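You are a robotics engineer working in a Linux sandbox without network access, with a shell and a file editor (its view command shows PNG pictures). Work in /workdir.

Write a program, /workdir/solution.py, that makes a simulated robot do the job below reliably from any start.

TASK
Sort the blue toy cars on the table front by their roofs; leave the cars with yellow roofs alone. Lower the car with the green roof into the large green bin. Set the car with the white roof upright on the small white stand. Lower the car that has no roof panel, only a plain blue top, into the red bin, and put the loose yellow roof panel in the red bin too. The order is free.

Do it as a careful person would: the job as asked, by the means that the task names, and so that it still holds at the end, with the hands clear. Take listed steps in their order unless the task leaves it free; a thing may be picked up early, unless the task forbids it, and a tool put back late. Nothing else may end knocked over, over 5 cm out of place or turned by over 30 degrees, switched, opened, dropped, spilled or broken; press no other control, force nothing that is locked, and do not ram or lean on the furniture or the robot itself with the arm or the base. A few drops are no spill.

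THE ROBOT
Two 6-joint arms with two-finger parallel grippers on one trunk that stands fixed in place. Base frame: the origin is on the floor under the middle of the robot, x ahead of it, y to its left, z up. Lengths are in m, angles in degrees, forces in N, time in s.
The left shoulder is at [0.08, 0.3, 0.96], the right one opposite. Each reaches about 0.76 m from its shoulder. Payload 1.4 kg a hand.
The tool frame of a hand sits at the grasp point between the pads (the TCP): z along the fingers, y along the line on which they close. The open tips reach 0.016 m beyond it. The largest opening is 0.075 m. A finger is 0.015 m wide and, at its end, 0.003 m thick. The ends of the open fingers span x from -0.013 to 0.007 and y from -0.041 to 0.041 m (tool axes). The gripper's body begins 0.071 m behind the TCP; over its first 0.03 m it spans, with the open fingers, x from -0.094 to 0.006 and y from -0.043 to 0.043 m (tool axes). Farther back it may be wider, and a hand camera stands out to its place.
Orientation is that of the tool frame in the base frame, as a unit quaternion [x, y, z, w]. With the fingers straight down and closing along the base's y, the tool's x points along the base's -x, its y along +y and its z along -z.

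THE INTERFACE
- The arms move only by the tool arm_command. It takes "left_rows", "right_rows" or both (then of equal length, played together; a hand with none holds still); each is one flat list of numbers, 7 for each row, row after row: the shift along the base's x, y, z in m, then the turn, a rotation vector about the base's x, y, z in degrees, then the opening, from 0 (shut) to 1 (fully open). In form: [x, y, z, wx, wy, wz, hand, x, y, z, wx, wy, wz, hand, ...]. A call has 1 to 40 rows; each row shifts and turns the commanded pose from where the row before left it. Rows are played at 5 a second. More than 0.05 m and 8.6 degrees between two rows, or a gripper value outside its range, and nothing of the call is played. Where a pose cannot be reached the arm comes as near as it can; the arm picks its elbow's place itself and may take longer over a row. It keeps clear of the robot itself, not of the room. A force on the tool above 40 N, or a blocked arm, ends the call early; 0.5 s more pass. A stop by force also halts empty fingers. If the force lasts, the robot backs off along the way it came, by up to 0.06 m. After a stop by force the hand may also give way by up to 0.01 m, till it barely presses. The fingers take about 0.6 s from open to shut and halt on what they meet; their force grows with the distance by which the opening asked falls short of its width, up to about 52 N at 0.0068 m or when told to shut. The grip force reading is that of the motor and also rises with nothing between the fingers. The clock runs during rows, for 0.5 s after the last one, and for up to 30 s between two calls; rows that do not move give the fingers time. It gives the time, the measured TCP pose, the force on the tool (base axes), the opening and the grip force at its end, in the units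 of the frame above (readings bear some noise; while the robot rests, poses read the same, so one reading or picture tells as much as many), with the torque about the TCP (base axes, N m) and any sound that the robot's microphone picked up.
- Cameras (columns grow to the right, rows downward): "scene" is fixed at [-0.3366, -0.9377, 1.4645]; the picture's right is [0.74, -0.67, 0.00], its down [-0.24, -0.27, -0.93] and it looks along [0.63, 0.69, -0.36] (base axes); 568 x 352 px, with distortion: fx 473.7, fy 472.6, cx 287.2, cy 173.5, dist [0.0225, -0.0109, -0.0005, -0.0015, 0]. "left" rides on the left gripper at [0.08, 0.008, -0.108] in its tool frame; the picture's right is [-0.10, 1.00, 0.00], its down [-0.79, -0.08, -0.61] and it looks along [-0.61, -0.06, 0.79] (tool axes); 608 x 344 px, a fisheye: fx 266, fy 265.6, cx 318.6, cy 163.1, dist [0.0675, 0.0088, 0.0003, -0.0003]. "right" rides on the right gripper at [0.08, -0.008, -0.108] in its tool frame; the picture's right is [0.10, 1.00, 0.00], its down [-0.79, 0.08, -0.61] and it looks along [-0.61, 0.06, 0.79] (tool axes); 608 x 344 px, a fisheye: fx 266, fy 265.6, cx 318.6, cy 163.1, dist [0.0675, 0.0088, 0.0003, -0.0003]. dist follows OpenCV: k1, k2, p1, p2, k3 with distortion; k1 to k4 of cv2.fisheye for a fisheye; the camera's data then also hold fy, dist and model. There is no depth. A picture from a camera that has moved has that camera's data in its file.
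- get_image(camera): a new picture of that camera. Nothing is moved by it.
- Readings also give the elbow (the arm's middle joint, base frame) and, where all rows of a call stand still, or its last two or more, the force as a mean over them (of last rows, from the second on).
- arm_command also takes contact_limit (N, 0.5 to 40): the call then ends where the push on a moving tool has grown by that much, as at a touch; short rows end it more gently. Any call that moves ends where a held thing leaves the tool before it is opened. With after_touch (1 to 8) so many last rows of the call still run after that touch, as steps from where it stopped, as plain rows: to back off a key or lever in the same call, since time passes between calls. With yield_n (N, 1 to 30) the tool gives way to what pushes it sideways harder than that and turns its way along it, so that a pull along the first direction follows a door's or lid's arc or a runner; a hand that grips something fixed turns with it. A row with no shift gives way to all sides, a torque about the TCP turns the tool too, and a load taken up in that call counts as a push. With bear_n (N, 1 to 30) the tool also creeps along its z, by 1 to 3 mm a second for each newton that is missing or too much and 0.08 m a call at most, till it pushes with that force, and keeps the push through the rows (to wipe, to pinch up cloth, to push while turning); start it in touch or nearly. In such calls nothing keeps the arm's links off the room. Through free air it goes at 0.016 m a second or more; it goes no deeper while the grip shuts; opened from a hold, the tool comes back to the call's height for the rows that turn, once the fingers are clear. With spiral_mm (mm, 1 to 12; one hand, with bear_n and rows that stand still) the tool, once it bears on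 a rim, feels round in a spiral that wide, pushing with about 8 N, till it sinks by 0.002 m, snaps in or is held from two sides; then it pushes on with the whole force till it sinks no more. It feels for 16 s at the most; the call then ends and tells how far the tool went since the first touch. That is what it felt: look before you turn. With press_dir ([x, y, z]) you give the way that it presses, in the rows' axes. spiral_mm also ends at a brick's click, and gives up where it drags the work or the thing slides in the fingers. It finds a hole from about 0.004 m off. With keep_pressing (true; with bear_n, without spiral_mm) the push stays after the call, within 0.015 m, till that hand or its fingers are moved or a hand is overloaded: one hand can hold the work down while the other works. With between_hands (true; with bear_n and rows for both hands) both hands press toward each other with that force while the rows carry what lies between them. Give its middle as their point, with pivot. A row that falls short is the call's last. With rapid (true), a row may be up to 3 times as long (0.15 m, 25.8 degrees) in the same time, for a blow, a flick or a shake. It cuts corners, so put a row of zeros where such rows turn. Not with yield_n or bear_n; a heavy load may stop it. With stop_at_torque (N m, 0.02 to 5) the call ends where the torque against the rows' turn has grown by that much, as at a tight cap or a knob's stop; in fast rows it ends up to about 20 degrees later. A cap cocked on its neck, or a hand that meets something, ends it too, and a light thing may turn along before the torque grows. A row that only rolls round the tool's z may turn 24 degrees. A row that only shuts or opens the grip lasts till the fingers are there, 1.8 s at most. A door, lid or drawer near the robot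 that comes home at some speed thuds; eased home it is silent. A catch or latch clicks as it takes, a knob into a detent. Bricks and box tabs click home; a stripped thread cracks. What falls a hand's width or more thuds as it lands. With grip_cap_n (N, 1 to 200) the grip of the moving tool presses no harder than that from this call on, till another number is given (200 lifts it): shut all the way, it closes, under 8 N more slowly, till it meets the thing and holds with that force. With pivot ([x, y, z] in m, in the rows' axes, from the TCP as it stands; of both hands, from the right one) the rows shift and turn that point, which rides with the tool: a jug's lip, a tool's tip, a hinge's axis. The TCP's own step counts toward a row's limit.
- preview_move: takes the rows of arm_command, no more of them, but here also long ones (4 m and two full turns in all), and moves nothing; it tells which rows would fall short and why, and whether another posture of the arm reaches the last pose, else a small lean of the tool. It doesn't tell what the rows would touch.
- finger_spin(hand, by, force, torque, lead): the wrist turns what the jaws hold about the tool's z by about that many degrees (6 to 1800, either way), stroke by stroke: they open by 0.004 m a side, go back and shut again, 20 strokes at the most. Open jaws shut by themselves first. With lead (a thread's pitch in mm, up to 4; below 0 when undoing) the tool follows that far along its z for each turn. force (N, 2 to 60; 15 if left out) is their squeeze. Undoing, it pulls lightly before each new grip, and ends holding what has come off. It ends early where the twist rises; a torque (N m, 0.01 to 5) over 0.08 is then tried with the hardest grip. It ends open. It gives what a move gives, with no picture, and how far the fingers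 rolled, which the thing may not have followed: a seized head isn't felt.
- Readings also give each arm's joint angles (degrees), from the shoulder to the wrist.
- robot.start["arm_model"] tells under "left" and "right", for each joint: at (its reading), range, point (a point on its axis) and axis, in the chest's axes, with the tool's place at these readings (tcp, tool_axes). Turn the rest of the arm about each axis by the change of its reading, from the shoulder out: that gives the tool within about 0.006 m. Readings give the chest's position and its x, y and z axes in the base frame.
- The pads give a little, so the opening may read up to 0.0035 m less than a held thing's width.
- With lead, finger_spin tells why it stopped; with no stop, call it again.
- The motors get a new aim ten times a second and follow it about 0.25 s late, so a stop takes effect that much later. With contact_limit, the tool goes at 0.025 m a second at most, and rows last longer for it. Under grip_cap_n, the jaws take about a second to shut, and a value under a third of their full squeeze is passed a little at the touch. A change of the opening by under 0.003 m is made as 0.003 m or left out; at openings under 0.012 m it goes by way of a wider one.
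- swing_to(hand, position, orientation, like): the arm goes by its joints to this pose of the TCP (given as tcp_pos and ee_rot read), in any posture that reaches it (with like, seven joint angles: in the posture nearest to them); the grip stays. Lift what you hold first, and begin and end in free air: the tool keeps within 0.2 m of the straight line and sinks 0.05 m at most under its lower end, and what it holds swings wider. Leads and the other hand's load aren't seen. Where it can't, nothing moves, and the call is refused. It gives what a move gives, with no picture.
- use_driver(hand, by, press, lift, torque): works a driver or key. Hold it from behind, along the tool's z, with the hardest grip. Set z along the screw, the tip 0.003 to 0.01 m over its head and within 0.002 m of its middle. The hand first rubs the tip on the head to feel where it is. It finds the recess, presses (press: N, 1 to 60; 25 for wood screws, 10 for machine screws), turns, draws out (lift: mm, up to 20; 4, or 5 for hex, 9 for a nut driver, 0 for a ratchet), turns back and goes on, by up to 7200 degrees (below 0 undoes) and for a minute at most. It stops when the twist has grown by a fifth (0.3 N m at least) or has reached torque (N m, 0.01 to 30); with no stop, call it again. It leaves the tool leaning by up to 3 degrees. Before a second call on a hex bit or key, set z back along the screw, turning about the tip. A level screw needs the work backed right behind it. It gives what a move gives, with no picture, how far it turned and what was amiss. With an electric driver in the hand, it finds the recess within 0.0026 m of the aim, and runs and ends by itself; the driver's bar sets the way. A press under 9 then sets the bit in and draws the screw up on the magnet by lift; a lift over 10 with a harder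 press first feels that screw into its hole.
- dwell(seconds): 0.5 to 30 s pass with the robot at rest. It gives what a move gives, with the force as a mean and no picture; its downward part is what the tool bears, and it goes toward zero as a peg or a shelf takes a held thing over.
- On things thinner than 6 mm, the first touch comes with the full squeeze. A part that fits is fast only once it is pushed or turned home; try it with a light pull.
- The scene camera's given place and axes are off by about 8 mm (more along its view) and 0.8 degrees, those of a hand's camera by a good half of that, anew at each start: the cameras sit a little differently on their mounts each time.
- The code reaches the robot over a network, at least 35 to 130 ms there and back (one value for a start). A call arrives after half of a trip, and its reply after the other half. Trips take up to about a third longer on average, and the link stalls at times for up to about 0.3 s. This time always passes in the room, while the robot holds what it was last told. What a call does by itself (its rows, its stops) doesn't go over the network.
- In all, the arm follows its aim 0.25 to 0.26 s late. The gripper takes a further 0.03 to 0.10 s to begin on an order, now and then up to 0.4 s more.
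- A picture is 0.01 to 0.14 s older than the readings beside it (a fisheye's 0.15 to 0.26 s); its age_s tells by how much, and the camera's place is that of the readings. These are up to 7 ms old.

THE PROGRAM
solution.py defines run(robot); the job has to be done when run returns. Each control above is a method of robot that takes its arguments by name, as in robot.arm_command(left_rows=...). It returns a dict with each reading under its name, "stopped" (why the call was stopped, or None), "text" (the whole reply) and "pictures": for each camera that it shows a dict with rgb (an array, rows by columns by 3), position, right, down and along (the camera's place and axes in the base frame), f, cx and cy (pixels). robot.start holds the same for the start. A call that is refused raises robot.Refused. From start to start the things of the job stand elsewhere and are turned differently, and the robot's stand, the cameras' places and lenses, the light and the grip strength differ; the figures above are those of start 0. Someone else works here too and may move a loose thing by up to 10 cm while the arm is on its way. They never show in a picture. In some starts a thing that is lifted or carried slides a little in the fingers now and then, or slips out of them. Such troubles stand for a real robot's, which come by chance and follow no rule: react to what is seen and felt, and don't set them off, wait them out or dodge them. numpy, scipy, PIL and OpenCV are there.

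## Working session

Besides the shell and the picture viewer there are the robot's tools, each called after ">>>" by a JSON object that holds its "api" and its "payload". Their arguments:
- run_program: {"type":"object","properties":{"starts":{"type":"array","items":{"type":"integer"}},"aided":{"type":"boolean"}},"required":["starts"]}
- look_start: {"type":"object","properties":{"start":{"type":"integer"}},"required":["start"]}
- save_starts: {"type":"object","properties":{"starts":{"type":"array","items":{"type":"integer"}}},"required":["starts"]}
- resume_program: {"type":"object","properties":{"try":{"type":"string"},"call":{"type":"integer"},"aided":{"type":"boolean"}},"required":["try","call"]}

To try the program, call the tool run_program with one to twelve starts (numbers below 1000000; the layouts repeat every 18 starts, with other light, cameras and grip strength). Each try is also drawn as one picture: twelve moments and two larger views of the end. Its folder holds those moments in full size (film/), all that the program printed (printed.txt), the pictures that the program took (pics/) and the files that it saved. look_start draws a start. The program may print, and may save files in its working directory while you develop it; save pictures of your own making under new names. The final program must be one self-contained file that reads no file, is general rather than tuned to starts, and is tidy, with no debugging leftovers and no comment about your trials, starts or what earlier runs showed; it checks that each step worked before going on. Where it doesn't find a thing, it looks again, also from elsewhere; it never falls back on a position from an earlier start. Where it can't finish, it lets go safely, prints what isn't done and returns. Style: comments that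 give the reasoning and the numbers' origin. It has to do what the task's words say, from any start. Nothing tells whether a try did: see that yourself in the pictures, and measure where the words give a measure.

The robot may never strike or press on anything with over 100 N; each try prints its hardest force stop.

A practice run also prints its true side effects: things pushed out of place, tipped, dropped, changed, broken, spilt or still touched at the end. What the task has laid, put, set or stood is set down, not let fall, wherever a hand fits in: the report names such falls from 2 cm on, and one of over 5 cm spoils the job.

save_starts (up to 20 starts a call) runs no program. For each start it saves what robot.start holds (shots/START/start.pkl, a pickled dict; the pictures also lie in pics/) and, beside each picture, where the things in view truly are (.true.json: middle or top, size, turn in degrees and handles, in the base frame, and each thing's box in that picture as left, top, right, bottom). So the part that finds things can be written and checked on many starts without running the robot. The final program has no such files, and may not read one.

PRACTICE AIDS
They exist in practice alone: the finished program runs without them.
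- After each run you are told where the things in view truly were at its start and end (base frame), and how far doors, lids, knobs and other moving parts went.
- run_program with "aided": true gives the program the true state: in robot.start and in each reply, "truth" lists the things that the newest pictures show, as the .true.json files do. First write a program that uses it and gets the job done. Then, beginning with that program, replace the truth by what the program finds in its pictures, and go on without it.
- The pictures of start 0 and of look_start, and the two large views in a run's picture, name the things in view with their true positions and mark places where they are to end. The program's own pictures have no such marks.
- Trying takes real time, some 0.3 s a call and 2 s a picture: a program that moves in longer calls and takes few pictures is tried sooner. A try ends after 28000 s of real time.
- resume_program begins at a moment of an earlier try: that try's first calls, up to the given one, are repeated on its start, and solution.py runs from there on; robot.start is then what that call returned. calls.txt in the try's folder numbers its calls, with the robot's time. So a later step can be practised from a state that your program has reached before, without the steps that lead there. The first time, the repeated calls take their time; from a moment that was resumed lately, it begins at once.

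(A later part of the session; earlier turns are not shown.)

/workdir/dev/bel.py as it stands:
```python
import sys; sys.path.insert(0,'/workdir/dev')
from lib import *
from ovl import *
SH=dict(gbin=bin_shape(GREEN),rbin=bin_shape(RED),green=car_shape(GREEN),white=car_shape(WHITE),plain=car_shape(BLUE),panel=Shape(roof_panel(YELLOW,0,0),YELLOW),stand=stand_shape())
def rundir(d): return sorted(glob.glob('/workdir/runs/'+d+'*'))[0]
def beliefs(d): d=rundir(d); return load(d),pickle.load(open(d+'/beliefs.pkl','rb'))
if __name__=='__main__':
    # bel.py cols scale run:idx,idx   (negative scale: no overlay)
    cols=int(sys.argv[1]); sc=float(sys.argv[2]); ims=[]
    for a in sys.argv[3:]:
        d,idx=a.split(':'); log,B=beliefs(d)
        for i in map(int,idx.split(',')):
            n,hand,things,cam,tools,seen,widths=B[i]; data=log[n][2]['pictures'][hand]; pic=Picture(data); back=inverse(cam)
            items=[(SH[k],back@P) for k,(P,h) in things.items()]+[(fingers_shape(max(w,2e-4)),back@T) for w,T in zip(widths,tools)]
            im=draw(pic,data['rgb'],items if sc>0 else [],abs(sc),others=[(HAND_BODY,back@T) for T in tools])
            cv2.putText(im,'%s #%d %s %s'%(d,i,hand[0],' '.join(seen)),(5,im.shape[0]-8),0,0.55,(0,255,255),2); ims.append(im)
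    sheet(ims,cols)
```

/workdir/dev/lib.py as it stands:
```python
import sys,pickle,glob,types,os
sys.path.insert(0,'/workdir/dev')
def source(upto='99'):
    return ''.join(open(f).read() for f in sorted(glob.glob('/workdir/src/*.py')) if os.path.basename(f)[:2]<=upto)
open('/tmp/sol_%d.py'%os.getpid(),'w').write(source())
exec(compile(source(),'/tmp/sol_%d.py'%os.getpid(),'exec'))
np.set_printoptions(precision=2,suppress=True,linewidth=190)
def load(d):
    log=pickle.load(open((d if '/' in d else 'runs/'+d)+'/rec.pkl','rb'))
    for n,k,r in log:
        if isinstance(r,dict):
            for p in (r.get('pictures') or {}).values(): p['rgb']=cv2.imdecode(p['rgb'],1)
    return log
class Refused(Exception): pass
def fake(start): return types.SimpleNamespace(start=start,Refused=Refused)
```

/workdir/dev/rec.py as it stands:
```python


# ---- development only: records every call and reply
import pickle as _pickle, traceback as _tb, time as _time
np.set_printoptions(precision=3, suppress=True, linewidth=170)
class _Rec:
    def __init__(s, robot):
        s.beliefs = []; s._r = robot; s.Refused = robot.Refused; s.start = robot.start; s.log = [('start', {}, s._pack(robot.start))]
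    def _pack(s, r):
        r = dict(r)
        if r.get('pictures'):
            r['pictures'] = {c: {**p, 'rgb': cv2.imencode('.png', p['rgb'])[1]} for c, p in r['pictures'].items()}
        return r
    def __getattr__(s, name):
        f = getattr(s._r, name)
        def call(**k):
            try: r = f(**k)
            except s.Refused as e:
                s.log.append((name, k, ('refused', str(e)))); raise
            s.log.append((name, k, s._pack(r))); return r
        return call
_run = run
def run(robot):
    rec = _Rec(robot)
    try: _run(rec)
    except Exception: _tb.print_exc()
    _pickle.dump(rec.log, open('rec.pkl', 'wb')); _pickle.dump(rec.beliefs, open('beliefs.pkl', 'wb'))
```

>>> {"api": "resume_program", "payload": {"try": "022_start19", "call": 350, "aided": true}}

```text
start 19: the program ran to its end; ended at 728 s after 60 calls; force stops 0; side effects: car was dropped, not set down; toy car was let fall 12 cm into its place; picture: runs/023_start19/film.png
truly, at the start (base frame, m): toy car middle [0.575, -0.095, 0.885], turned -90.0 degrees; good parts bin middle [0.604, -0.255, 0.912], turned 90.0 degrees; toy car middle [0.575, -0.42, 0.885], turned -90.0 degrees; car stand top [0.787, 0.042, 0.888], turned -35.0 degrees; toy car middle [0.561, 0.118, 0.888], turned -24.0 degrees; reject bin middle [0.682, 0.392, 0.912], turned 44.0 degrees; car roof middle [0.588, 0.06, 0.853], turned -90.0 degrees; rear right wheel middle [0.548, 0.179, 0.867], turned to -4.7 degrees (shut 0.0, open 360.0); roof screw middle [0.572, 0.142, 0.914], turned -24.0 degrees; front right wheel middle [0.507, 0.088, 0.873], turned to -0.7 degrees (shut 0.0, open 360.0); bonnet screw middle [0.548, 0.089, 0.899], turned -24.0 degrees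; rear left wheel middle [0.615, 0.149, 0.867], turned to -0.9 degrees (shut 0.0, open 360.0); front left wheel middle [0.526, -0.457, 0.867], turned to 0.0 degrees (shut 0.0, open 360.0); front left wheel middle [0.574, 0.058, 0.873], turned to 11.6 degrees (shut 0.0, open 360.0); car roof middle [0.592, -0.42, 0.911], turned -90.0 degrees; bonnet screw middle [0.542, -0.095, 0.893], turned -90.0 degrees
truly, at the end (base frame, m): toy car middle [0.589, -0.266, 0.889], turned -88.0 degrees; good parts bin middle [0.604, -0.255, 0.912], turned 90.0 degrees; toy car middle [0.575, -0.42, 0.885], turned -90.0 degrees; car stand top [0.787, 0.042, 0.888], turned -35.0 degrees; toy car middle [0.715, 0.382, 0.889], turned -139.0 degrees; reject bin middle [0.684, 0.393, 0.912], turned 43.0 degrees; front right wheel middle [0.526, -0.383, 0.867], turned to 0.0 degrees (shut 0.0, open 360.0); front left wheel middle [0.526, -0.457, 0.867], turned to 0.0 degrees (shut 0.0, open 360.0); car roof middle [0.592, -0.42, 0.911], turned -90.0 degrees; rear left wheel middle [0.626, -0.457, 0.867], turned to 0.0 degrees (shut 0.0, open 360.0); car roof middle [0.606, -0.265, 0.915], turned -88.0 degrees; spare screw middle [0.72, -0.376, 0.858], turned 10.0 degrees; spare screw middle [0.73, -0.406, 0.858], turned -130.0 degrees; spare screw middle [0.73, -0.388, 0.859], turned -55.0 degrees; parts tray middle [0.732, -0.4, 0.862], turned -92.0 degrees; top drawer middle [0.606, -0.612, 0.699], slid to 0.0 (shut 0.0, open 0.38)
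truly, parts that move: rear right wheel turns from 0 (shut) to 360 (open) degrees: -4.7 at the start, -40.7 to 47.6 on the way, 0 at the end; front right wheel turns from 0 (shut) to 360 (open) degrees: -0.7 at the start, -3.2 to 69.4 on the way, 0 at the end; rear left wheel turns from 0 (shut) to 360 (open) degrees: -0.9 at the start, -7 to 35.3 on the way, 0 at the end; front left wheel turns from 0 (shut) to 360 (open) degrees: 0 at the start, 0 to 0 on the way, 0 at the end; front left wheel turns from 0 (shut) to 360 (open) degrees: 11.6 at the start, 11.6 to 11.6 on the way, 11.6 at the end; front left wheel turns from 0 (shut) to 360 (open) degrees: 0 at the start, 0 to 224.4 on the way, 0 at the end; rear right wheel turns from 0 (shut) to 360 (open) degrees: 0 at the start, 0 to 0 on the way, 0 at the end; rear right wheel turns from 0 (shut) to 360 (open) degrees: -4.7 at the start, -9.4 to -4.7 on the way, -9.4 at the end
Traceback (most recent call last):
  File "solution.py", line 1709, in run
    try: _run(rec)
         ~~~~^^^^^
  File "solution.py", line 1653, in run
    Job(robot).run()
    ~~~~~~~~~~~~~~^^
  File "solution.py", line 1716, in _jrun
    self.inspect(w.plain_car)
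    ~~~~~~~~~~~~^^^^^^^^^^^^^
  File "solution.py", line 1417, in inspect
    return self.find(thing)
           ~~~~~~~~~^^^^^^^
  File "solution.py", line 1400, in find
    raise Trouble(f'{thing.name} was not found')
<run_path>.Trouble: the car with no roof panel was not found
```

```bash
cd /workdir && export OMP_NUM_THREADS=1; head -12 runs/023_start19/trace.txt | cut -c1-100;  python dev/bel.py 2 1 023_start19:8,9
```

```text
  look#0 call 4 l tcp [0.262 0.376 1.132] w 74.9 rbin
  look#1 call 6 l tcp [0.305 0.235 1.145] w 74.9 rbin
  look#2 call 8 l tcp [0.309 0.042 1.122] w 74.9 gbin
  look#3 call 10 l tcp [0.481 0.073 1.074] w 74.9 rbin gbin stand
  look#4 call 13 r tcp [ 0.266 -0.378  1.128] w 74.9 gbin white
  look#5 call 15 r tcp [ 0.308 -0.236  1.14 ] w 74.9 gbin white
  look#6 call 17 r tcp [ 0.316 -0.041  1.119] w 74.9 stand
  look#7 call 19 r tcp [ 0.481 -0.072  1.067] w 74.9 gbin rbin stand
  look#8 call 22 l tcp [0.573 0.411 1.051] w 74.9 rbin
  look#9 call 24 l tcp [0.572 0.411 1.058] w 74.9 rbin
  look#10 call 27 r tcp [0.563 0.209 0.998] w 74.9 rbin
  look#11 call 30 l tcp [0.531 0.498 1.012] w 74.9 rbin
```

View /workdir/v/a.png

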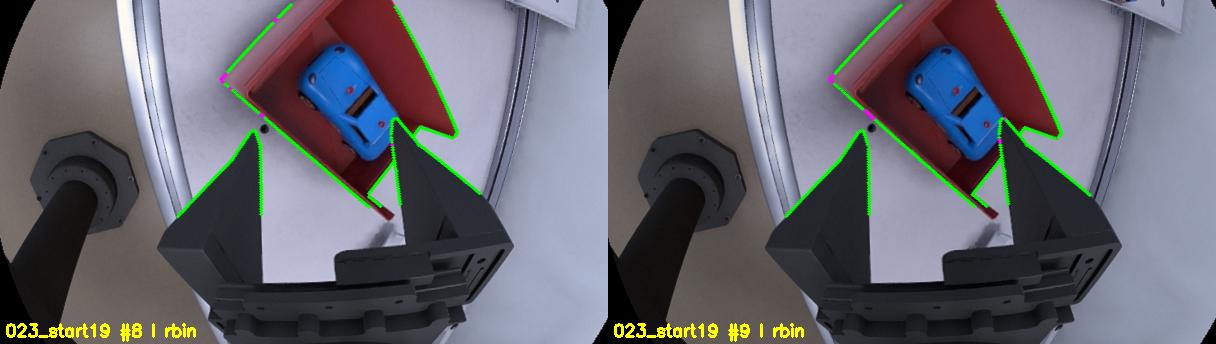

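```bash
cd /workdir && ls src dev && cat build.sh && cat src/00_head* src/10_geometry* src/20_arm*
```

```text
dev:
bel.py
calls.py
cam.py
camtruth.py
carve.npy
carve.py
crop.py
e1.py
e2.py
e3.py
e4.py
e5.py
e6.py
e7.py
elbow.py
err.py
exlib.py
exlib2.py
fiterr.py
gov.py
ident.py
ident2.py
inhand.py
kin.py
layouts.py
lib.py
logm.py
mkres.py
model3.py
mont.py
moves.py
ov.py
ovl.py
plot.py
rec.py
recm.py
rect.py
refine.py
rf2.py
rf3.py
set3.py
sfm.pkl
sfm.py
sub.py
t1.py
t2.py
t5.py
t6.py
tips.py
tplan.py
trace.py
truth.py
tstand.py
tsurvey.py
x2.pkl

src:
00_head.py
10_geometry.py
20_arm.py
30_shapes.py
40_picture.py
50_world.py
60_room.py
70_plan.py
80_job.py
#!/bin/sh
cd /workdir
if [ "$1" = final ]; then cat src/*.py > solution.py; else cat src/*.py dev/trace.py dev/rec.py > solution.py; fi
python -m py_compile solution.py && wc -l solution.py
"""Sorts the toy cars on the bench by their roofs."""
import cv2
import numpy as np
from scipy.spatial import ConvexHull
from scipy.spatial.transform import Rotation

HANDS = ('left', 'right')
MM = 0.001
DEG = np.pi / 180
BENCH = 0.85  # height of the bench top, the level that everything is referred to


class Trouble(Exception):
    """A step could not be done; the text says why."""


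# ---------------------------------------------------------------- geometry
# Poses are 4 x 4 matrices. All helpers also take whole arrays of them.

def norm(v):
    return np.sqrt(np.einsum('...i,...i->...', v, v))


def unit(v):
    return v / (norm(v)[..., None] + 1e-12)


def pose_of(step):
    """The pose with this shift (first three numbers) and rotation vector (last three)."""
    step = np.asarray(step, float)
    pose = np.zeros(step.shape[:-1] + (4, 4))
    turn = Rotation.from_rotvec(step[..., 3:].reshape(-1, 3)).as_matrix()
    pose[..., :3, :3] = turn.reshape(step.shape[:-1] + (3, 3))
    pose[..., :3, 3] = step[..., :3]
    pose[..., 3, 3] = 1
    return pose


def step_of(pose):
    """The inverse of pose_of."""
    turn = Rotation.from_matrix(pose[..., :3, :3].reshape(-1, 3, 3)).as_rotvec()
    return np.concatenate([pose[..., :3, 3], turn.reshape(pose.shape[:-2] + (3,))], -1)


def pose_from(position, axes):
    pose = np.eye(4)
    pose[:3, :3] = Rotation.from_matrix(np.transpose(axes)).as_matrix()
    pose[:3, 3] = position
    return pose


def upright(x, y, z, heading):
    x, y, z, heading = np.broadcast_arrays(x, y, z, heading)
    return pose_of(np.stack([x, y, z, 0 * x, 0 * x, heading], -1))


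def leaning(x, y, z, heading, lean):
    """A hand with its fingers down, then leant so that they point toward the heading."""
    lean = np.asarray(lean, float)[..., None]
    return upright(x, y, z, heading) @ pose_of((np.pi - lean) * [0, 0, 0, 0, 1, 0])


def heading_of(pose):
    return np.arctan2(pose[..., 1, 0], pose[..., 0, 0])


def inverse(pose):
    back = np.zeros_like(pose)
    back[..., :3, :3] = pose[..., :3, :3].swapaxes(-1, -2)
    back[..., :3, 3:] = -back[..., :3, :3] @ pose[..., :3, 3:]
    back[..., 3, 3] = 1
    return back


def moved(pose, points):
    return points @ pose[..., :3, :3].swapaxes(-1, -2) + pose[..., None, :3, 3]


def gap(goal, pose):
    """Shift and turn, in the base's axes, that lead from the pose to the goal."""
    change = goal @ inverse(pose)
    change[..., :3, 3] = goal[..., :3, 3] - pose[..., :3, 3]
    return step_of(change)


def over(value):
    return np.maximum(value, 0)


def joined(*terms):
    """Misfits of many kinds as one vector. The first term has the full number of axes."""
    return np.concatenate([t if t.ndim == terms[0].ndim else t[..., None] for t in terms], -1)


def minimise(misfit, x, rounds, longest=0.25):
    """Levenberg-Marquardt on each row of x at once. Returns the rows and their squared misfits."""
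    x = np.array(x, float)
    eye, nudge = np.eye(x.shape[1]), 2e-4
    damping = np.full(len(x), 10.0)
    now = misfit(x[:, None])[:, 0]
    for _ in range(rounds):
        slope = (misfit(x[:, None] + nudge * eye) - now[:, None]) / nudge
        step = -np.linalg.solve(slope @ slope.swapaxes(1, 2) + damping[:, None, None] * eye,
                                slope @ now[..., None])[..., 0]
        step *= np.minimum(1, longest / (np.abs(step).max(1, keepdims=True) + 1e-12))
        trial = misfit((x + step)[:, None])[:, 0]
        better = norm(trial) < norm(now)
        x[better] += step[better]
        now[better] = trial[better]
        damping = np.where(better, damping / 3, damping * 8)
    return x, norm(now) ** 2


# ---------------------------------------------------------------- the arms

JOINTS = [0, 1, 3, 4, 5, 6]  # the third of the seven listed joints does not move
STIFFNESS = np.array([80, 80, 80, 10, 10, 10.0])  # N m/rad, from the sag under a load
# By so much a joint trails its command through friction; the shoulder's grows with the reach (per m).
DEAD_BAND = np.array([0.2, 0.0, 0.25, 0.35, 0.25, 0.25]) * DEG
SHOULDER_BAND = np.array([0, 1.2, 0, 0, 0, 0]) * DEG
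STRAIGHT_ELBOW = 14 * DEG  # the elbow's reading with the arm stretched
LEVER = np.array([1, 1, 1, 0.15, 0.15, 0.15])  # a turn counts as the shift it gives at 0.15 m


class Arm:
    """One arm's kinematics, and its motion along paths of joint angles."""

    def __init__(self, robot, hand):
        self.robot, self.hand = robot, hand
        start = robot.start
        model = start['arm_model'][hand]
        chest = pose_from(start['chest position'], start['chest axes'])
        self.home = np.array(model['at'])[JOINTS] * DEG
        self.limits = np.array(model['range'])[JOINTS].T * DEG
        # With the elbow nearer to straight, the joints' friction can read as 40 N and stop the arm.
        self.limits[0, 2] = STRAIGHT_ELBOW + 9 * DEG
        self.points = moved(chest, np.array(model['point'])[JOINTS])
        self.axes = unit(np.array(model['axis'])[JOINTS] @ chest[:3, :3].T)
        self.home_tool = chest @ pose_from(model['tcp'], model['tool_axes'])
        self.twists = np.zeros((6, 4, 4))
        self.twists[:, :3, :3] = np.cross(np.eye(3), self.axes[:, None])
        self.twists[:, :3, 3] = np.cross(self.points, self.axes)

        self.read(start)
        picture = start['pictures'][hand]
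        self.mount = inverse(self.reading) @ pose_from(
            picture['position'], [picture['right'], picture['down'], picture['along']])
        self.aim = self.reading  # the commanded pose, from which the next row starts
        self.goal = self.q  # the joint angles last asked for
        self.side = np.zeros(6)  # which way each joint last moved
        self.trim = np.zeros(6)  # what the last corrections added to the command
        self.opening = 1.0
        self.weight, self.weight_at = 0.0, np.zeros(3)  # the load, and where in the tool it acts

    def links(self, q):
        """How each link has been displaced from the model's posture at these joint angles."""
        turn = (q - self.home)[..., None, None]
        links = np.eye(4) + np.sin(turn) * self.twists + (1 - np.cos(turn)) * (self.twists @ self.twists)
        for joint in range(1, 6):
            links[..., joint, :, :] = links[..., joint - 1, :, :] @ links[..., joint, :, :]
        return links

    def tool(self, q):
        return self.links(q)[..., 5, :, :] @ self.home_tool

    def strain(self, q):
        """A misfit that sets in 12 degrees before a joint's limit and is steep in the last 4."""
        spare = np.minimum(q - self.limits[0], self.limits[1] - q)
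        return over(12 * DEG - spare) / (4 * DEG) + over(4 * DEG - spare) / (0.3 * DEG)

    @staticmethod
    def stretch(q):
        """A misfit for less than 15 mm of reach to spare. Upper arm and forearm are 0.516 m together."""
        return over(15 * MM - 0.516 * (1 - np.cos((q[..., 2] - STRAIGHT_ELBOW) / 2))) / (3 * MM)

    def read(self, reply):
        """Takes the readings over. The tool's pose is read finer than the joints, so it refines them."""
        axes = Rotation.from_quat(reply[self.hand + '_ee_rot']).as_matrix().T
        self.reading = pose_from(reply[self.hand + '_tcp_pos'], axes)
        self.width = reply[self.hand + '_gripper_width']
        rough = np.array(reply[self.hand + '_joint angles'])[JOINTS] * DEG
        self.q = minimise(lambda q: np.concatenate(
            [gap(self.reading, self.tool(q)) * LEVER / (0.15 * MM), (q - rough) / (0.3 * DEG)], -1),
            [rough], 2)[0][0]

    def aim_for(self, q):
        """The command that brings the soft joints to rest at q, against friction and the load."""
        links = self.links(q)
        centre = moved(links[5] @ self.home_tool, self.weight_at[None])
        axes = (links[:, :3, :3] @ self.axes[..., None])[..., 0]
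        points = moved(links, self.points[:, None])[:, 0]
        torque = (np.cross(centre - points, [0, 0, self.weight]) * axes).sum(1)
        band = DEAD_BAND + SHOULDER_BAND * norm((centre[0] - points[1])[:2])
        return self.tool(np.clip(q + self.side * band + self.trim + torque / STIFFNESS, *self.limits))

    def play(self, aims, **options):
        """Sends the poses as rows, cut to the 0.05 m and 8.6 degrees that a row may have."""
        rows = []
        for aim in aims:
            step = gap(aim, self.aim)
            parts = 1 + int(max(norm(step[:3]) / 0.045, norm(step[3:]) / (8 * DEG)))
            rows += [[*step[:3] / parts, *step[3:] / DEG / parts, self.opening]] * parts
            self.aim = aim
        for first in range(0, len(rows), 40):
            flat = np.ravel(rows[first:first + 40]).tolist()
            reply = self.robot.arm_command(**{self.hand + '_rows': flat}, **options)
            self.read(reply)
            if reply['stopped']:  # the commanded pose is now the measured one
                self.aim, self.goal, self.side, self.trim = self.reading, self.q, np.zeros(6), np.zeros(6)
                raise Trouble(f"the {self.hand} arm was stopped: {reply['stopped']}")

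    def follow(self, path, pace=1.0):
        """Goes through the postures, at about 0.12 m/s and 25 degrees/s times the pace."""
        aims, last = [], self.q
        for corner in path:
            shift = norm(gap(self.tool(corner), self.tool(last))[:3])
            parts = 1 + int(max(shift / 0.025, np.abs(corner - last).max() / (5 * DEG)) / pace)
            side = np.where(np.abs(corner - last) > 0.15 * DEG, np.sign(corner - last), self.side)
            # A correction holds near where it was made, and only until its joint turns back.
            self.trim *= (side == self.side) * np.exp(-np.abs(corner - last).max() / (15 * DEG))
            self.side = side
            aims += [self.aim_for(q) for q in np.linspace(last, corner, parts + 1)[1:]]
            last = corner
        self.goal = last
        self.play(aims + aims[-1:])

    def settle(self, within=1.3 * MM, tries=6):
        """Corrects what friction has left of the way to the goal. For free air only."""
        goal, scale = self.tool(self.goal), np.array([1, 1, 1, 0.05, 0.05, 0.05])
        reluctance = np.array([1, 5, 1, 1, 1, 1]) / DEG  # the shoulder sticks, so the others do the work
        for _ in range(tries):
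            if norm(gap(goal, self.reading) * scale) < within:
                break
            better = minimise(lambda q: np.concatenate(
                [gap(goal, self.tool(q)) * scale / (0.5 * MM), (q - self.q) * reluctance], -1), [self.q], 3)[0][0]
            self.trim = np.clip(self.trim + 0.85 * (better - self.q), -1.5 * DEG, 1.5 * DEG)
            self.play([self.aim_for(self.goal)])

    def sink(self, q):
        """The last millimetres down to q. Friction may swallow half of them, so they are made up for;
        if the hand rests on something, the soft arm turns that into 3 N at the most."""
        self.follow([q], 0.3)
        for _ in range(2):
            short = self.reading[2, 3] - self.tool(q)[2, 3]
            if short > 2.5 * MM:
                self.play([upright(0, 0, -min(short, 6 * MM), 0) @ self.aim])

    def grip(self, opening):
        self.opening = opening
        self.play([self.aim] * 4)
```

```bash
cd /workdir && cat src/30_shapes* src/40_picture*
```

```text
# ---------------------------------------------------------------- the shapes of things
# Each shape is a set of painted convex parts. The sizes, in mm, were measured in close pictures.
# A thing's frame lies on the ground under its middle, with x toward its front and z up.

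NONE, BLUE, GREEN, RED, YELLOW, WHITE, DARK = range(7)


class Shape:
    def __init__(self, parts, colour=NONE, blocks=None):
        self.colour = colour  # the paint that covers most of it
        self.paints = np.array([paint for paint, _ in parts])
        self.parts = [np.array(points, float) * MM for _, points in parts]
        planes, firsts, edges, sides, owners = [], [], [], [], []
        for number, points in enumerate(self.parts):
            hull = ConvexHull(points)
            _, kept, face = np.unique(hull.equations.round(5) + 0.0, axis=0, return_index=True, return_inverse=True)
            face = face.ravel() + len(planes)
            firsts.append(len(planes))
            planes += list(hull.equations[kept])
            for triangle, corner in np.argwhere(face[:, None] < face[hull.neighbors]):
                edges.append(points[np.delete(hull.simplices[triangle], corner)])
                sides.append((face[triangle], face[hull.neighbors[triangle, corner]]))
                owners.append(number)
        self.planes, self.firsts = np.array(planes, np.float32), firsts
        self.edges, self.sides, self.owners = np.array(edges), np.array(sides), np.array(owners)
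        self.ahead = 2 * MM * (self.paints != colour) * (colour == BLUE)  # a car's flat details win a tie
        corners = np.vstack(self.parts)
        self.low, self.high = corners.min(0), corners.max(0)
        self.middle = (self.low + self.high) / 2
        self.radius = norm(corners - self.middle).max()
        self.corners = corners[ConvexHull(corners).vertices]
        blocks = [np.array(points) * MM for points in blocks] if blocks else [corners]
        self.blocks = np.array([(points.min(0), points.max(0)) for points in blocks]).swapaxes(0, 1)

    def distance(self, points):
        """From each point to the nearest of the blocks that stand for the shape; below 0 inside."""
        distance = norm(points - self.middle) - self.radius
        near = distance < 0.1
        out = np.maximum(self.blocks[0] - points[near, None], points[near, None] - self.blocks[1])
        distance[near] = (norm(np.maximum(out, 0)) + np.minimum(out.max(-1), 0)).min(-1)
        return distance

    def cast(self, pose, rays):
        """How far each ray from the camera goes to the shape (inf: it misses), and the part it meets."""
        depth, part = np.full(len(rays), np.inf), np.zeros(len(rays), int)
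        eye, rays = inverse(pose)[:3, 3], rays @ pose[:3, :3]
        way = self.middle - eye
        near = (norm(way) < self.radius) | (norm(np.cross(rays, way)) < self.radius) & (rays @ way > 0)
        if near.any():
            slope = rays[near].astype(np.float32) @ self.planes[:, :3].T + np.float32(1e-9)
            reach = -(self.planes @ np.append(eye, 1).astype(np.float32)) / slope
            enter = np.maximum.reduceat(np.where(slope < 0, reach, -np.inf), self.firsts, axis=1)
            leave = np.minimum.reduceat(np.where(slope < 0, np.inf, reach), self.firsts, axis=1)
            enter[(enter > leave) | (enter < 0)] = np.inf
            depth[near], part[near] = enter.min(1), (enter - self.ahead).argmin(1)
        return depth, part


def box(xs, ys, zs):
    return [(x, y, z) for x in xs for y in ys for z in zs]


def other_side(points):
    return [(x, -y, z) for x, y, z in points]


def both_sides(points):
    return list(points) + other_side(points)


def ring(radius, corners):
    angle = (np.arange(corners) + 0.5) * 2 * np.pi / corners
    return zip(radius * np.cos(angle), radius * np.sin(angle))


def screw(x, z):
    return [(x + a, b, z - down) for a, b in ring(SIZE['screw'][0], 8) for down in (0, 1.5)]


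def wheel_disc(x, radius, ys):
    return [(x + a, y, 17 + b) for a, b in ring(radius, 16 if radius > 8 else 8) for y in ys]


def roof_panel(paint, x, z):
    """The parts of a panel: four tabs, and on them a thin plate of 45 by 57 mm with round corners."""
    near, far, inner, outer, high = SIZE['tabs']
    signs = [(a, b) for a in (-1, 1) for b in (-1, 1)]
    tabs = [box((x + a * near, x + a * far), (b * inner, b * outer), (z, z + high)) for a, b in signs]
    plate = [(x + a * u, b * v, z + w) for u, v, w in SIZE['panel'] for a, b in signs]
    return [(paint, points) for points in tabs + [plate]]


SIZE = dict(
    nose=[(82, 12.5, 14), (81.5, 12.5, 27), (78.5, 30.5, 11.5), (79, 29.5, 29), (73, 20, 37.5), (69.5, 39, 10.5), (71, 39.5, 30.5), (67, 33, 38.5), (48, 40, 8), (49, 42.5, 32), (48.5, 36, 43), (48, 15, 43)],
    doors=[(19.5, 36, 9), (20, 39, 29), (19, 36.5, 40.5), (18.5, 28.5, 47), (-25, 36, 8.5), (-24.5, 39.5, 28.5), (-25, 37.5, 41), (-25, 28, 46)],
    tail=[(-52, 40, 8), (-51.5, 42.5, 32.5), (-52.5, 35.5, 45.5), (-72, 38, 9.5), (-72.5, 40, 34.5), (-73, 31.5, 45), (-78, 31, 12), (-79, 30.5, 38), (-80.5, 14, 14.5), (-81, 14.5, 41)],
    cabin=[(20, 32, 45.5), (-52, 30, 45), (5.5, 25.5, 60.5), (-39, 25, 59.5)],
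    side=[(7, 29.5, 46.5), (-34.5, 28.5, 47), (0.5, 27, 57), (-32, 26.5, 56.5)],
    screen=[(18.5, 24, 47), (8, 20.5, 57)],
    rear=[(-52.5, 24, 46), (-39, 20, 58)],
    panel=[(22.5, 23, 4), (20.5, 26, 4.5), (14.5, 28.5, 4.5), (22.5, 22.5, 5.5), (20, 25.5, 5.5), (15, 28, 5.5), (19, 12, 7)],
    tabs=[5, 13, 26.5, 28, 4.5],
    grille=[(82, 13.5, 17), (82, 13.5, 22.5)],
    screw=[4.5],
    screws=[(-24, 65), (33, 47)],
    plain_screw=[(-24.5, 65.5)],
    wheels=[48.5, -51, 17, 32, 42.5, 11.5, 4.5],
    roof=[-18.5, 57.5],
    bin=[116.5, 74.5, 112.5, 70, 124.5, 68, 10.5, 3, 5],
    label=[53, 31.5, 56],
    stand=[85, 25, 38, 4, 4, 8, 14, 41.5, 3.5, 3],
    foot=[12, 12, 25, 26.5, 2.5],
    tip=[(6, 2.5, 16.5), (-5.5, 2.5, 17.5), (6.5, 6.5, -10), (-19, 5, 1)],
    root=[(7, 21.5, -47.5), (-41, 8, -33.5), (-54, 20, -51)],
)


def car_shape(roof):
    """A car with a roof panel of that paint, or with none (BLUE). The roof is its last part."""
    S = SIZE
    parts = [(BLUE, both_sides(p)) for p in (S['nose'] + S['doors'][:4], S['doors'], S['doors'][4:] + S['tail'], S['cabin'])]
    for pane in (S['screen'], S['rear'], S['grille']):
        parts.append((DARK, both_sides([(x - np.sign(x) * back, y, z) for x, y, z in pane for back in (0, 0.5)])))
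    one_side = [(DARK, [(x, y - back, z) for x, y, z in S['side'] for back in (0, 0.5)])]
    front, rear, radius, inner, outer, rim, hub = S['wheels']
    for x in (front, rear):
        one_side += [(DARK, wheel_disc(x, radius, (inner, outer))), (WHITE, wheel_disc(x, rim, (outer, outer + 0.3))),
                     (RED, wheel_disc(x, hub, (outer, outer + 1.2)))]
    parts += one_side + [(paint, other_side(points)) for paint, points in one_side]
    parts += [(RED, screw(*S['screws'][1])), (RED, screw(*(S['plain_screw'] if roof == BLUE else S['screws'])[0]))]
    parts += [(BLUE, box((-36, 3), (-22, 22), (59, 60.5)))] if roof == BLUE else roof_panel(roof, *S['roof'])
    blocks = [box((-81, 82), (-42, 42), (0, 46)), box((-46, 13), (-29, 29), (46, 65))]
    return Shape(parts, BLUE, blocks)


def bin_shape(paint):
    """An open bin that widens a little upward. Its front wall is low and bears a white label."""
    top_x, top_y, foot_x, foot_y, height, front, post, wall, floor = SIZE['bin']

    def piece(xs, ys, zs):  # x and y as at the rim
        return [(x - np.sign(x) * (top_x - foot_x) * (1 - z / height), y - np.sign(y) * (top_y - foot_y) * (1 - z / height), z)
                for x, y, z in box(xs, ys, zs)]
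    side = [piece((-top_x, top_x), (top_y - wall, top_y), (0, height)),
            piece((top_x - wall, top_x), (top_y - post, top_y), (front, height))]
    pieces = side + [other_side(points) for points in side] + [
        piece((-top_x, wall - top_x), (-top_y, top_y), (0, height)),
        piece((top_x - wall, top_x), (-top_y, top_y), (0, front)),
        piece((-top_x, 15 - top_x), (-top_y, top_y), (107, 111))]  # a ledge along the back wall
    half, low, high = SIZE['label']
    label = piece((top_x - 1, top_x + 0.5), (-half, half), (low, high))
    bottom = piece((-top_x, top_x), (-top_y, top_y), (0, floor))
    return Shape([(paint, points) for points in pieces + [bottom]] + [(WHITE, label)], paint, pieces)


def stand_shape():
    """A plate on a pedestal, with a lip at each end and a lipped tab at each side. It is as white as
    the bench; what shows are its upright faces, which are darker. So each piece is dark with a white top."""
    length, width, top, thick, lip, lip_height, tab, tab_out, tab_height, tab_lip = SIZE['stand']
    pieces = [((-length - lip, length + lip), (-width, width), top - thick, top),
              ((-tab, tab), (-tab_out - tab_lip, tab_out + tab_lip), top - thick, top)]
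    for sign in (-1, 1):
        pieces += [((sign * length, sign * (length + lip)), (-width, width), top, top + lip_height),
                   ((-tab, tab), (sign * tab_out, sign * (tab_out + tab_lip)), top, top + tab_height)]
    x, y = SIZE['foot'][2:4]
    return Shape([(DARK, box(xs, ys, (low, high - 0.1))) for xs, ys, low, high in pieces] +
                 [(WHITE, box(xs, ys, (high - 0.1, high))) for xs, ys, _, high in pieces] +
                 [(NONE, box((-x, x), (-y, y), (0, 3)))])


def fingers_shape(width):
    """The two fingers in the tool frame, that far apart."""
    pieces = [SIZE['tip'], SIZE['tip'][2:] + SIZE['root']]
    pieces = [[(x, width / MM / 2 + y * out, z) for x, y, z in points for out in (0, 1)] for points in pieces]
    return Shape([(DARK, points) for points in pieces + [other_side(points) for points in pieces]])


HAND_BODY = Shape([(DARK, box((-94, 9), (-66, 66), (-75, -48))), (DARK, box((-94, 9), (-45, 45), (-190, -75)))])


# ---------------------------------------------------------------- pictures

def ramp(value, low, high):
    return np.clip((value - low) / (high - low), 0, 1)


class Picture:
    """A hand camera's picture. Poses given to it are in the camera's frame."""

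    def __init__(self, data):
        self.focal, self.centre = np.array([data['f'], data['fy']]), np.array([data['cx'], data['cy']])
        self.angles = np.linspace(0, np.pi / 2, 400)
        self.radii = self.angles * (1 + sum(k * self.angles ** (2 * i + 2) for i, k in enumerate(data['dist'])))
        self.size = np.array(data['rgb'].shape[1::-1])
        rgb = cv2.GaussianBlur(data['rgb'].astype(np.float32), (0, 0), 0.7)
        # The bench and the walls are nearly grey, so the bright, pale pixels give the colour cast.
        pale = (rgb.min(2) > 0.7 * rgb.max(2)) & (rgb.min(2) > 100) & (rgb.max(2) < 250)
        if pale.sum() > 2000:
            rgb *= rgb[pale].mean() / rgb[pale].mean(0)
        self.rgb = rgb
        hue, saturation, value = cv2.split(cv2.cvtColor(rgb + 6, cv2.COLOR_RGB2HSV))
        # cues[paint] rises by about 1 where a pixel of that paint begins.
        self.cues = np.zeros((7,) + hue.shape, np.float32)
        for paint, middle, half, least in ((BLUE, 209, 20, 0.36), (GREEN, 128, 36, 0.22),
                                           (RED, 355, 24, 0.24), (YELLOW, 48, 18, 0.28)):
            off = np.abs((hue - middle + 180) % 360 - 180)
            self.cues[paint] = ramp(off, half + 5, half - 5) * ramp(saturation, least - 0.08, least + 0.12)
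        self.cues[DARK] = -np.log(value + 10) / 0.7
        self.paint = np.where(self.cues[BLUE:WHITE].max(0) > 0.5, BLUE + self.cues[BLUE:WHITE].argmax(0),
                              np.where(value > 0.5 * np.percentile(value, 90), WHITE, DARK))

    def pixels(self, points):
        side = norm(points[..., :2]) + 1e-9
        angle = np.arctan2(side, points[..., 2])
        radius = np.interp(angle, self.angles, self.radii)
        return points[..., :2] * (radius / side)[..., None] * self.focal + self.centre

    def rays(self, pixels):
        flat = (pixels - self.centre) / self.focal
        angle = np.interp(norm(flat), self.radii, self.angles)[..., None]
        return np.concatenate([unit(flat) * np.sin(angle), np.cos(angle)], -1)

    def shows(self, pixels):
        """Inside the picture, and inside the lens's circle."""
        return (np.abs(pixels - self.size / 2) < self.size / 2 - 4).all(-1) & (norm(pixels - self.centre) < 312)

    @staticmethod
    def at(plane, pixels):
        return cv2.remap(plane, pixels.astype(np.float32), None, cv2.INTER_LINEAR, borderMode=cv2.BORDER_REPLICATE)

    @staticmethod
    def first_hits(scene, rays):
        """For each ray: the depth, the number of the shape in the scene, its part and its paint."""
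        depth, which, part, paint = np.full(len(rays), np.inf), *np.full((3, len(rays)), [[-1], [0], [NONE]])
        for number, (shape, pose) in enumerate(scene):
            far, piece = shape.cast(pose, rays)
            hit = far < depth
            depth[hit], which[hit], part[hit], paint[hit] = far[hit], number, piece[hit], shape.paints[piece[hit]]
        return depth, which, part, paint

    def outline(self, shape, pose, others, spacing=4.0):
        """Points on the edges of the shape that ought to show, their directions, and the paints beside them."""
        eye = inverse(pose)[:3, 3]
        facing = (shape.planes @ np.append(eye, 1) > 0)[shape.sides]
        edges = np.flatnonzero(facing[:, 0] != facing[:, 1])
        ends = shape.edges[edges]
        run = np.append(0, np.cumsum(norm(np.diff(unit(ends - eye), axis=1))[:, 0] * self.focal[0]))
        spot = np.interp(np.arange(0.5, run[-1], max(spacing, run[-1] / 1200)), run, np.arange(len(run)))
        edges, ends = edges[spot.astype(int)], ends[spot.astype(int)]
        along = ends[:, 1] - ends[:, 0]
        points, along = ends[:, 0] + (spot % 1)[:, None] * along, unit(along)
        pixels, across = self.edge_pixels(pose, points, along)
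        keep = self.shows(pixels)
        edges, points, along, pixels, across = (a[keep] for a in (edges, points, along, pixels, across))

        probes = pixels + np.array([0, -1.5, 1.5])[:, None, None] * across
        depth, which, part, paint = (a.reshape(3, -1) for a in self.first_hits(
            [(shape, pose)] + others, self.rays(probes.reshape(-1, 2))))
        distance = norm(points - eye)
        keep = (depth[0] > distance - 2.5 * MM) & ((which[1:] == 0) & (part[1:] == shape.owners[edges])).any(0)
        keep &= ((which[1:] <= 0) | (depth[1:] > distance)).all(0)
        keep &= (paint[1] != paint[2]) & ~np.isin(paint[1:], (NONE, WHITE)).all(0)
        return points[keep], along[keep], paint[1:].T[keep]

    def edge_pixels(self, pose, points, along):
        """Where edge points lie in the picture, and the direction across the edge there."""
        pixels = self.pixels(moved(pose, points))
        tangent = unit(self.pixels(moved(pose, points + 0.2 * MM * along)) - pixels)
        return pixels, tangent[:, ::-1] * [-1, 1]

    def edge_signs(self, pixels, across, paints, reach):
        """For each point, at whole pixels across its edge: how well an edge between its paints shows
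        (0 to 1), and exactly where that edge lies."""
        offsets = np.arange(-reach - 2, reach + 3)
        line = pixels[:, None] + offsets[:, None] * across[:, None]
        tangent = across[:, None, ::-1] * [-1, 1]
        rgb = sum(self.at(self.rgb, line + side * tangent) for side in (-1, 0, 1)) / 3
        slope = norm(rgb[:, 2:] - rgb[:, :-2])
        before, peak, after = slope[:, :-2], slope[:, 1:-1], slope[:, 2:]
        cues = np.array([self.at(cue, line) for cue in self.cues])
        rows = np.arange(len(pixels))
        change = cues[paints[:, 0], rows] - cues[paints[:, 1], rows]
        fits = ramp(change[:, :-4] - change[:, 4:], 0.1, 0.5)
        contrast = peak / (norm(rgb[:, 2:-2]) + 40)
        sign = fits * ramp(contrast, 0.02, 0.10) * (0.7 + 0.3 * peak / (peak.max(1, keepdims=True) + 1e-6))
        sign *= (peak >= before) & (peak > after) & self.shows(line[:, 2:-2])
        exact = offsets[2:-2] + 0.5 * (after - before) / np.maximum(2 * peak - before - after, 1e-6)
        return sign, np.where(sign > 0, exact, 1e3)

    def fit(self, shape, pose, spread, others, chance):
        """Lays the shape's edges on the picture's. spread is the covariance of the pose's error."""
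        prior = np.linalg.inv(spread + 1e-10 * np.eye(6))
        start = pose
        for stage, blur in enumerate((2.5, 1.6, 1.0, 1.0)):
            points, along, paints = self.outline(shape, pose, others)
            if len(points) < 16:
                return None
            pixels, across = self.edge_pixels(pose, points, along)
            lever = ((self.pixels(moved(pose @ pose_of(1e-5 * np.eye(6)), points)) - pixels) * across).sum(-1).T / 1e-5
            # The shapes are right to about 0.7 mm, edges are found to about 0.6 pixels.
            error = np.hypot(0.6, 0.7 * MM * self.focal[0] / norm(moved(pose, points)))
            doubt = np.sqrt(((lever @ spread) * lever).sum(1))
            reach = int(np.clip(2.5 * doubt.max() * (stage == 0), 4 + 2 * error.max(), 20))
            sign, exact = self.edge_signs(pixels, across, paints, reach)
            so_far = step_of(inverse(start) @ pose)
            step = np.zeros(6)
            if stage == 0:
                wide = cv2.GaussianBlur(sign.astype(np.float32), (9, 1), 1.6) * 4
                wide = np.pad(np.minimum(wide, 1), ((0, 0), (1, 1)))
                step = search(lambda steps: wide[np.arange(len(wide)), np.clip(
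                    steps @ lever.T + reach + 1.5, 0, 2 * reach + 2).astype(int)].mean(1) * 30, spread, chance, 500)
            for _ in range(4):
                off = (exact - (lever @ step)[:, None]) / error[:, None]
                vote = sign / (1 + (off / (1.5 * blur)) ** 2) ** 2
                best = vote.argmax(1)[:, None]
                vote, found, off = (np.take_along_axis(a, best, 1)[:, 0] for a in (vote, exact, off))
                # Neighbouring points err together, so all of them count as 16 at most.
                weight = np.sqrt(vote * min(1, 16 / (vote.sum() + 1e-9))) / error
                rows = lever * weight[:, None]
                step = np.linalg.solve(4 * rows.T @ rows + prior, 4 * rows.T @ (found * weight) - prior @ so_far)
            pose = pose @ pose_of(step)
        seen = (np.take_along_axis(sign, best, 1)[:, 0] > 0.2) & (np.abs(off) < 2)
        return Fit(pose, rows, found * weight - rows @ step, seen.mean(), seen.sum())

    def around(self, shape, pose, span, count):
        """About so many pixels, evenly spread, within that distance of the shape's middle."""
        middle = moved(pose, shape.middle[None])[0]
        angle = np.arcsin(span / norm(middle)) if span < norm(middle) else np.pi
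        grain = max(1, round(min(angle, 1) * self.focal[0] * np.sqrt(np.pi / count)))
        pixels = np.mgrid[0:self.size[0]:grain, 0:self.size[1]:grain].reshape(2, -1).T
        pixels = pixels[self.shows(pixels)]
        return pixels[self.rays(pixels) @ unit(middle) > np.cos(angle)]

    def paint_shares(self, shape, pose, others):
        """How much of the shape's main colour, and of its last part's, is there (nan: out of sight)."""
        pixels = self.around(shape, pose, shape.radius, 2500)
        _, which, part, paint = self.first_hits([(shape, pose)] + others, self.rays(pixels))
        right = self.paint[pixels[:, 1], pixels[:, 0]] == paint
        groups = (which == 0) & (paint == shape.colour), (which == 0) & (part == len(shape.parts) - 1)
        return [right[group].mean() if group.sum() >= 15 else np.nan for group in groups]

    def locate(self, shape, pose, spread, others, chance):
        """A rough pose from afar: the one at which the shape's box covers its own colour best."""
        middle = moved(pose, shape.middle[None])[0]
        pixels = self.around(shape, pose, shape.radius + 2.5 * np.sqrt(np.diag(spread)[:3].max()), 4000)
        rays, paint = self.rays(pixels), self.paint[pixels[:, 1], pixels[:, 0]]
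        depth, _, _, known = self.first_hits(others, rays)
        worth = np.where(paint == shape.colour, 1.0, np.where(paint == WHITE, -0.7, -0.2))
        worth[(depth < norm(middle)) | (known == shape.colour) & (paint == shape.colour)] = 0
        if (worth > 0).sum() < 8:
            return None
        rays, worth = rays[worth != 0].astype(np.float32), worth[worth != 0]
        low, high = shape.low, shape.high - [0, 0, 0.012 * (shape.colour == BLUE)]

        def cover(steps):
            back = inverse(pose @ pose_of(steps)).astype(np.float32)
            slant = 1 / (back[:, :3, :3] @ rays.T + np.float32(1e-9))
            first, second = ((bound[:, None].astype(np.float32) - back[:, :3, 3:]) * slant for bound in (low, high))
            return (np.minimum(first, second).max(1).clip(0) < np.maximum(first, second).min(1)) @ worth / 4
        return pose @ pose_of(search(cover, spread, chance, 400))


class Fit:
    """A pose that a picture gave: rows @ (step from it) should equal values."""

    def __init__(self, pose, rows, values, agreement, points):
        basis, self.rows = np.linalg.qr(rows)
        self.pose, self.values = pose, basis.T @ values
        self.agreement, self.points = agreement, points


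def search(score, spread, chance, count):
    """The cross-entropy method: the likely step of the highest score."""
    prior = np.linalg.inv(spread + 1e-10 * np.eye(6))
    steps = chance.multivariate_normal(np.zeros(6), spread, 2 * count, method='eigh')
    steps[0] = 0
    scatter = steps.copy()
    for shrink in (0.35, 0.2, 0.12, 0.06, 0):
        order = np.argsort(((steps @ prior) * steps).sum(1) / 2 - score(steps))
        best = steps[order[:12]]
        steps = best[chance.integers(12, size=count)] + shrink * chance.permutation(scatter)[:count]
        steps[:12] = best
    return best[0]
```

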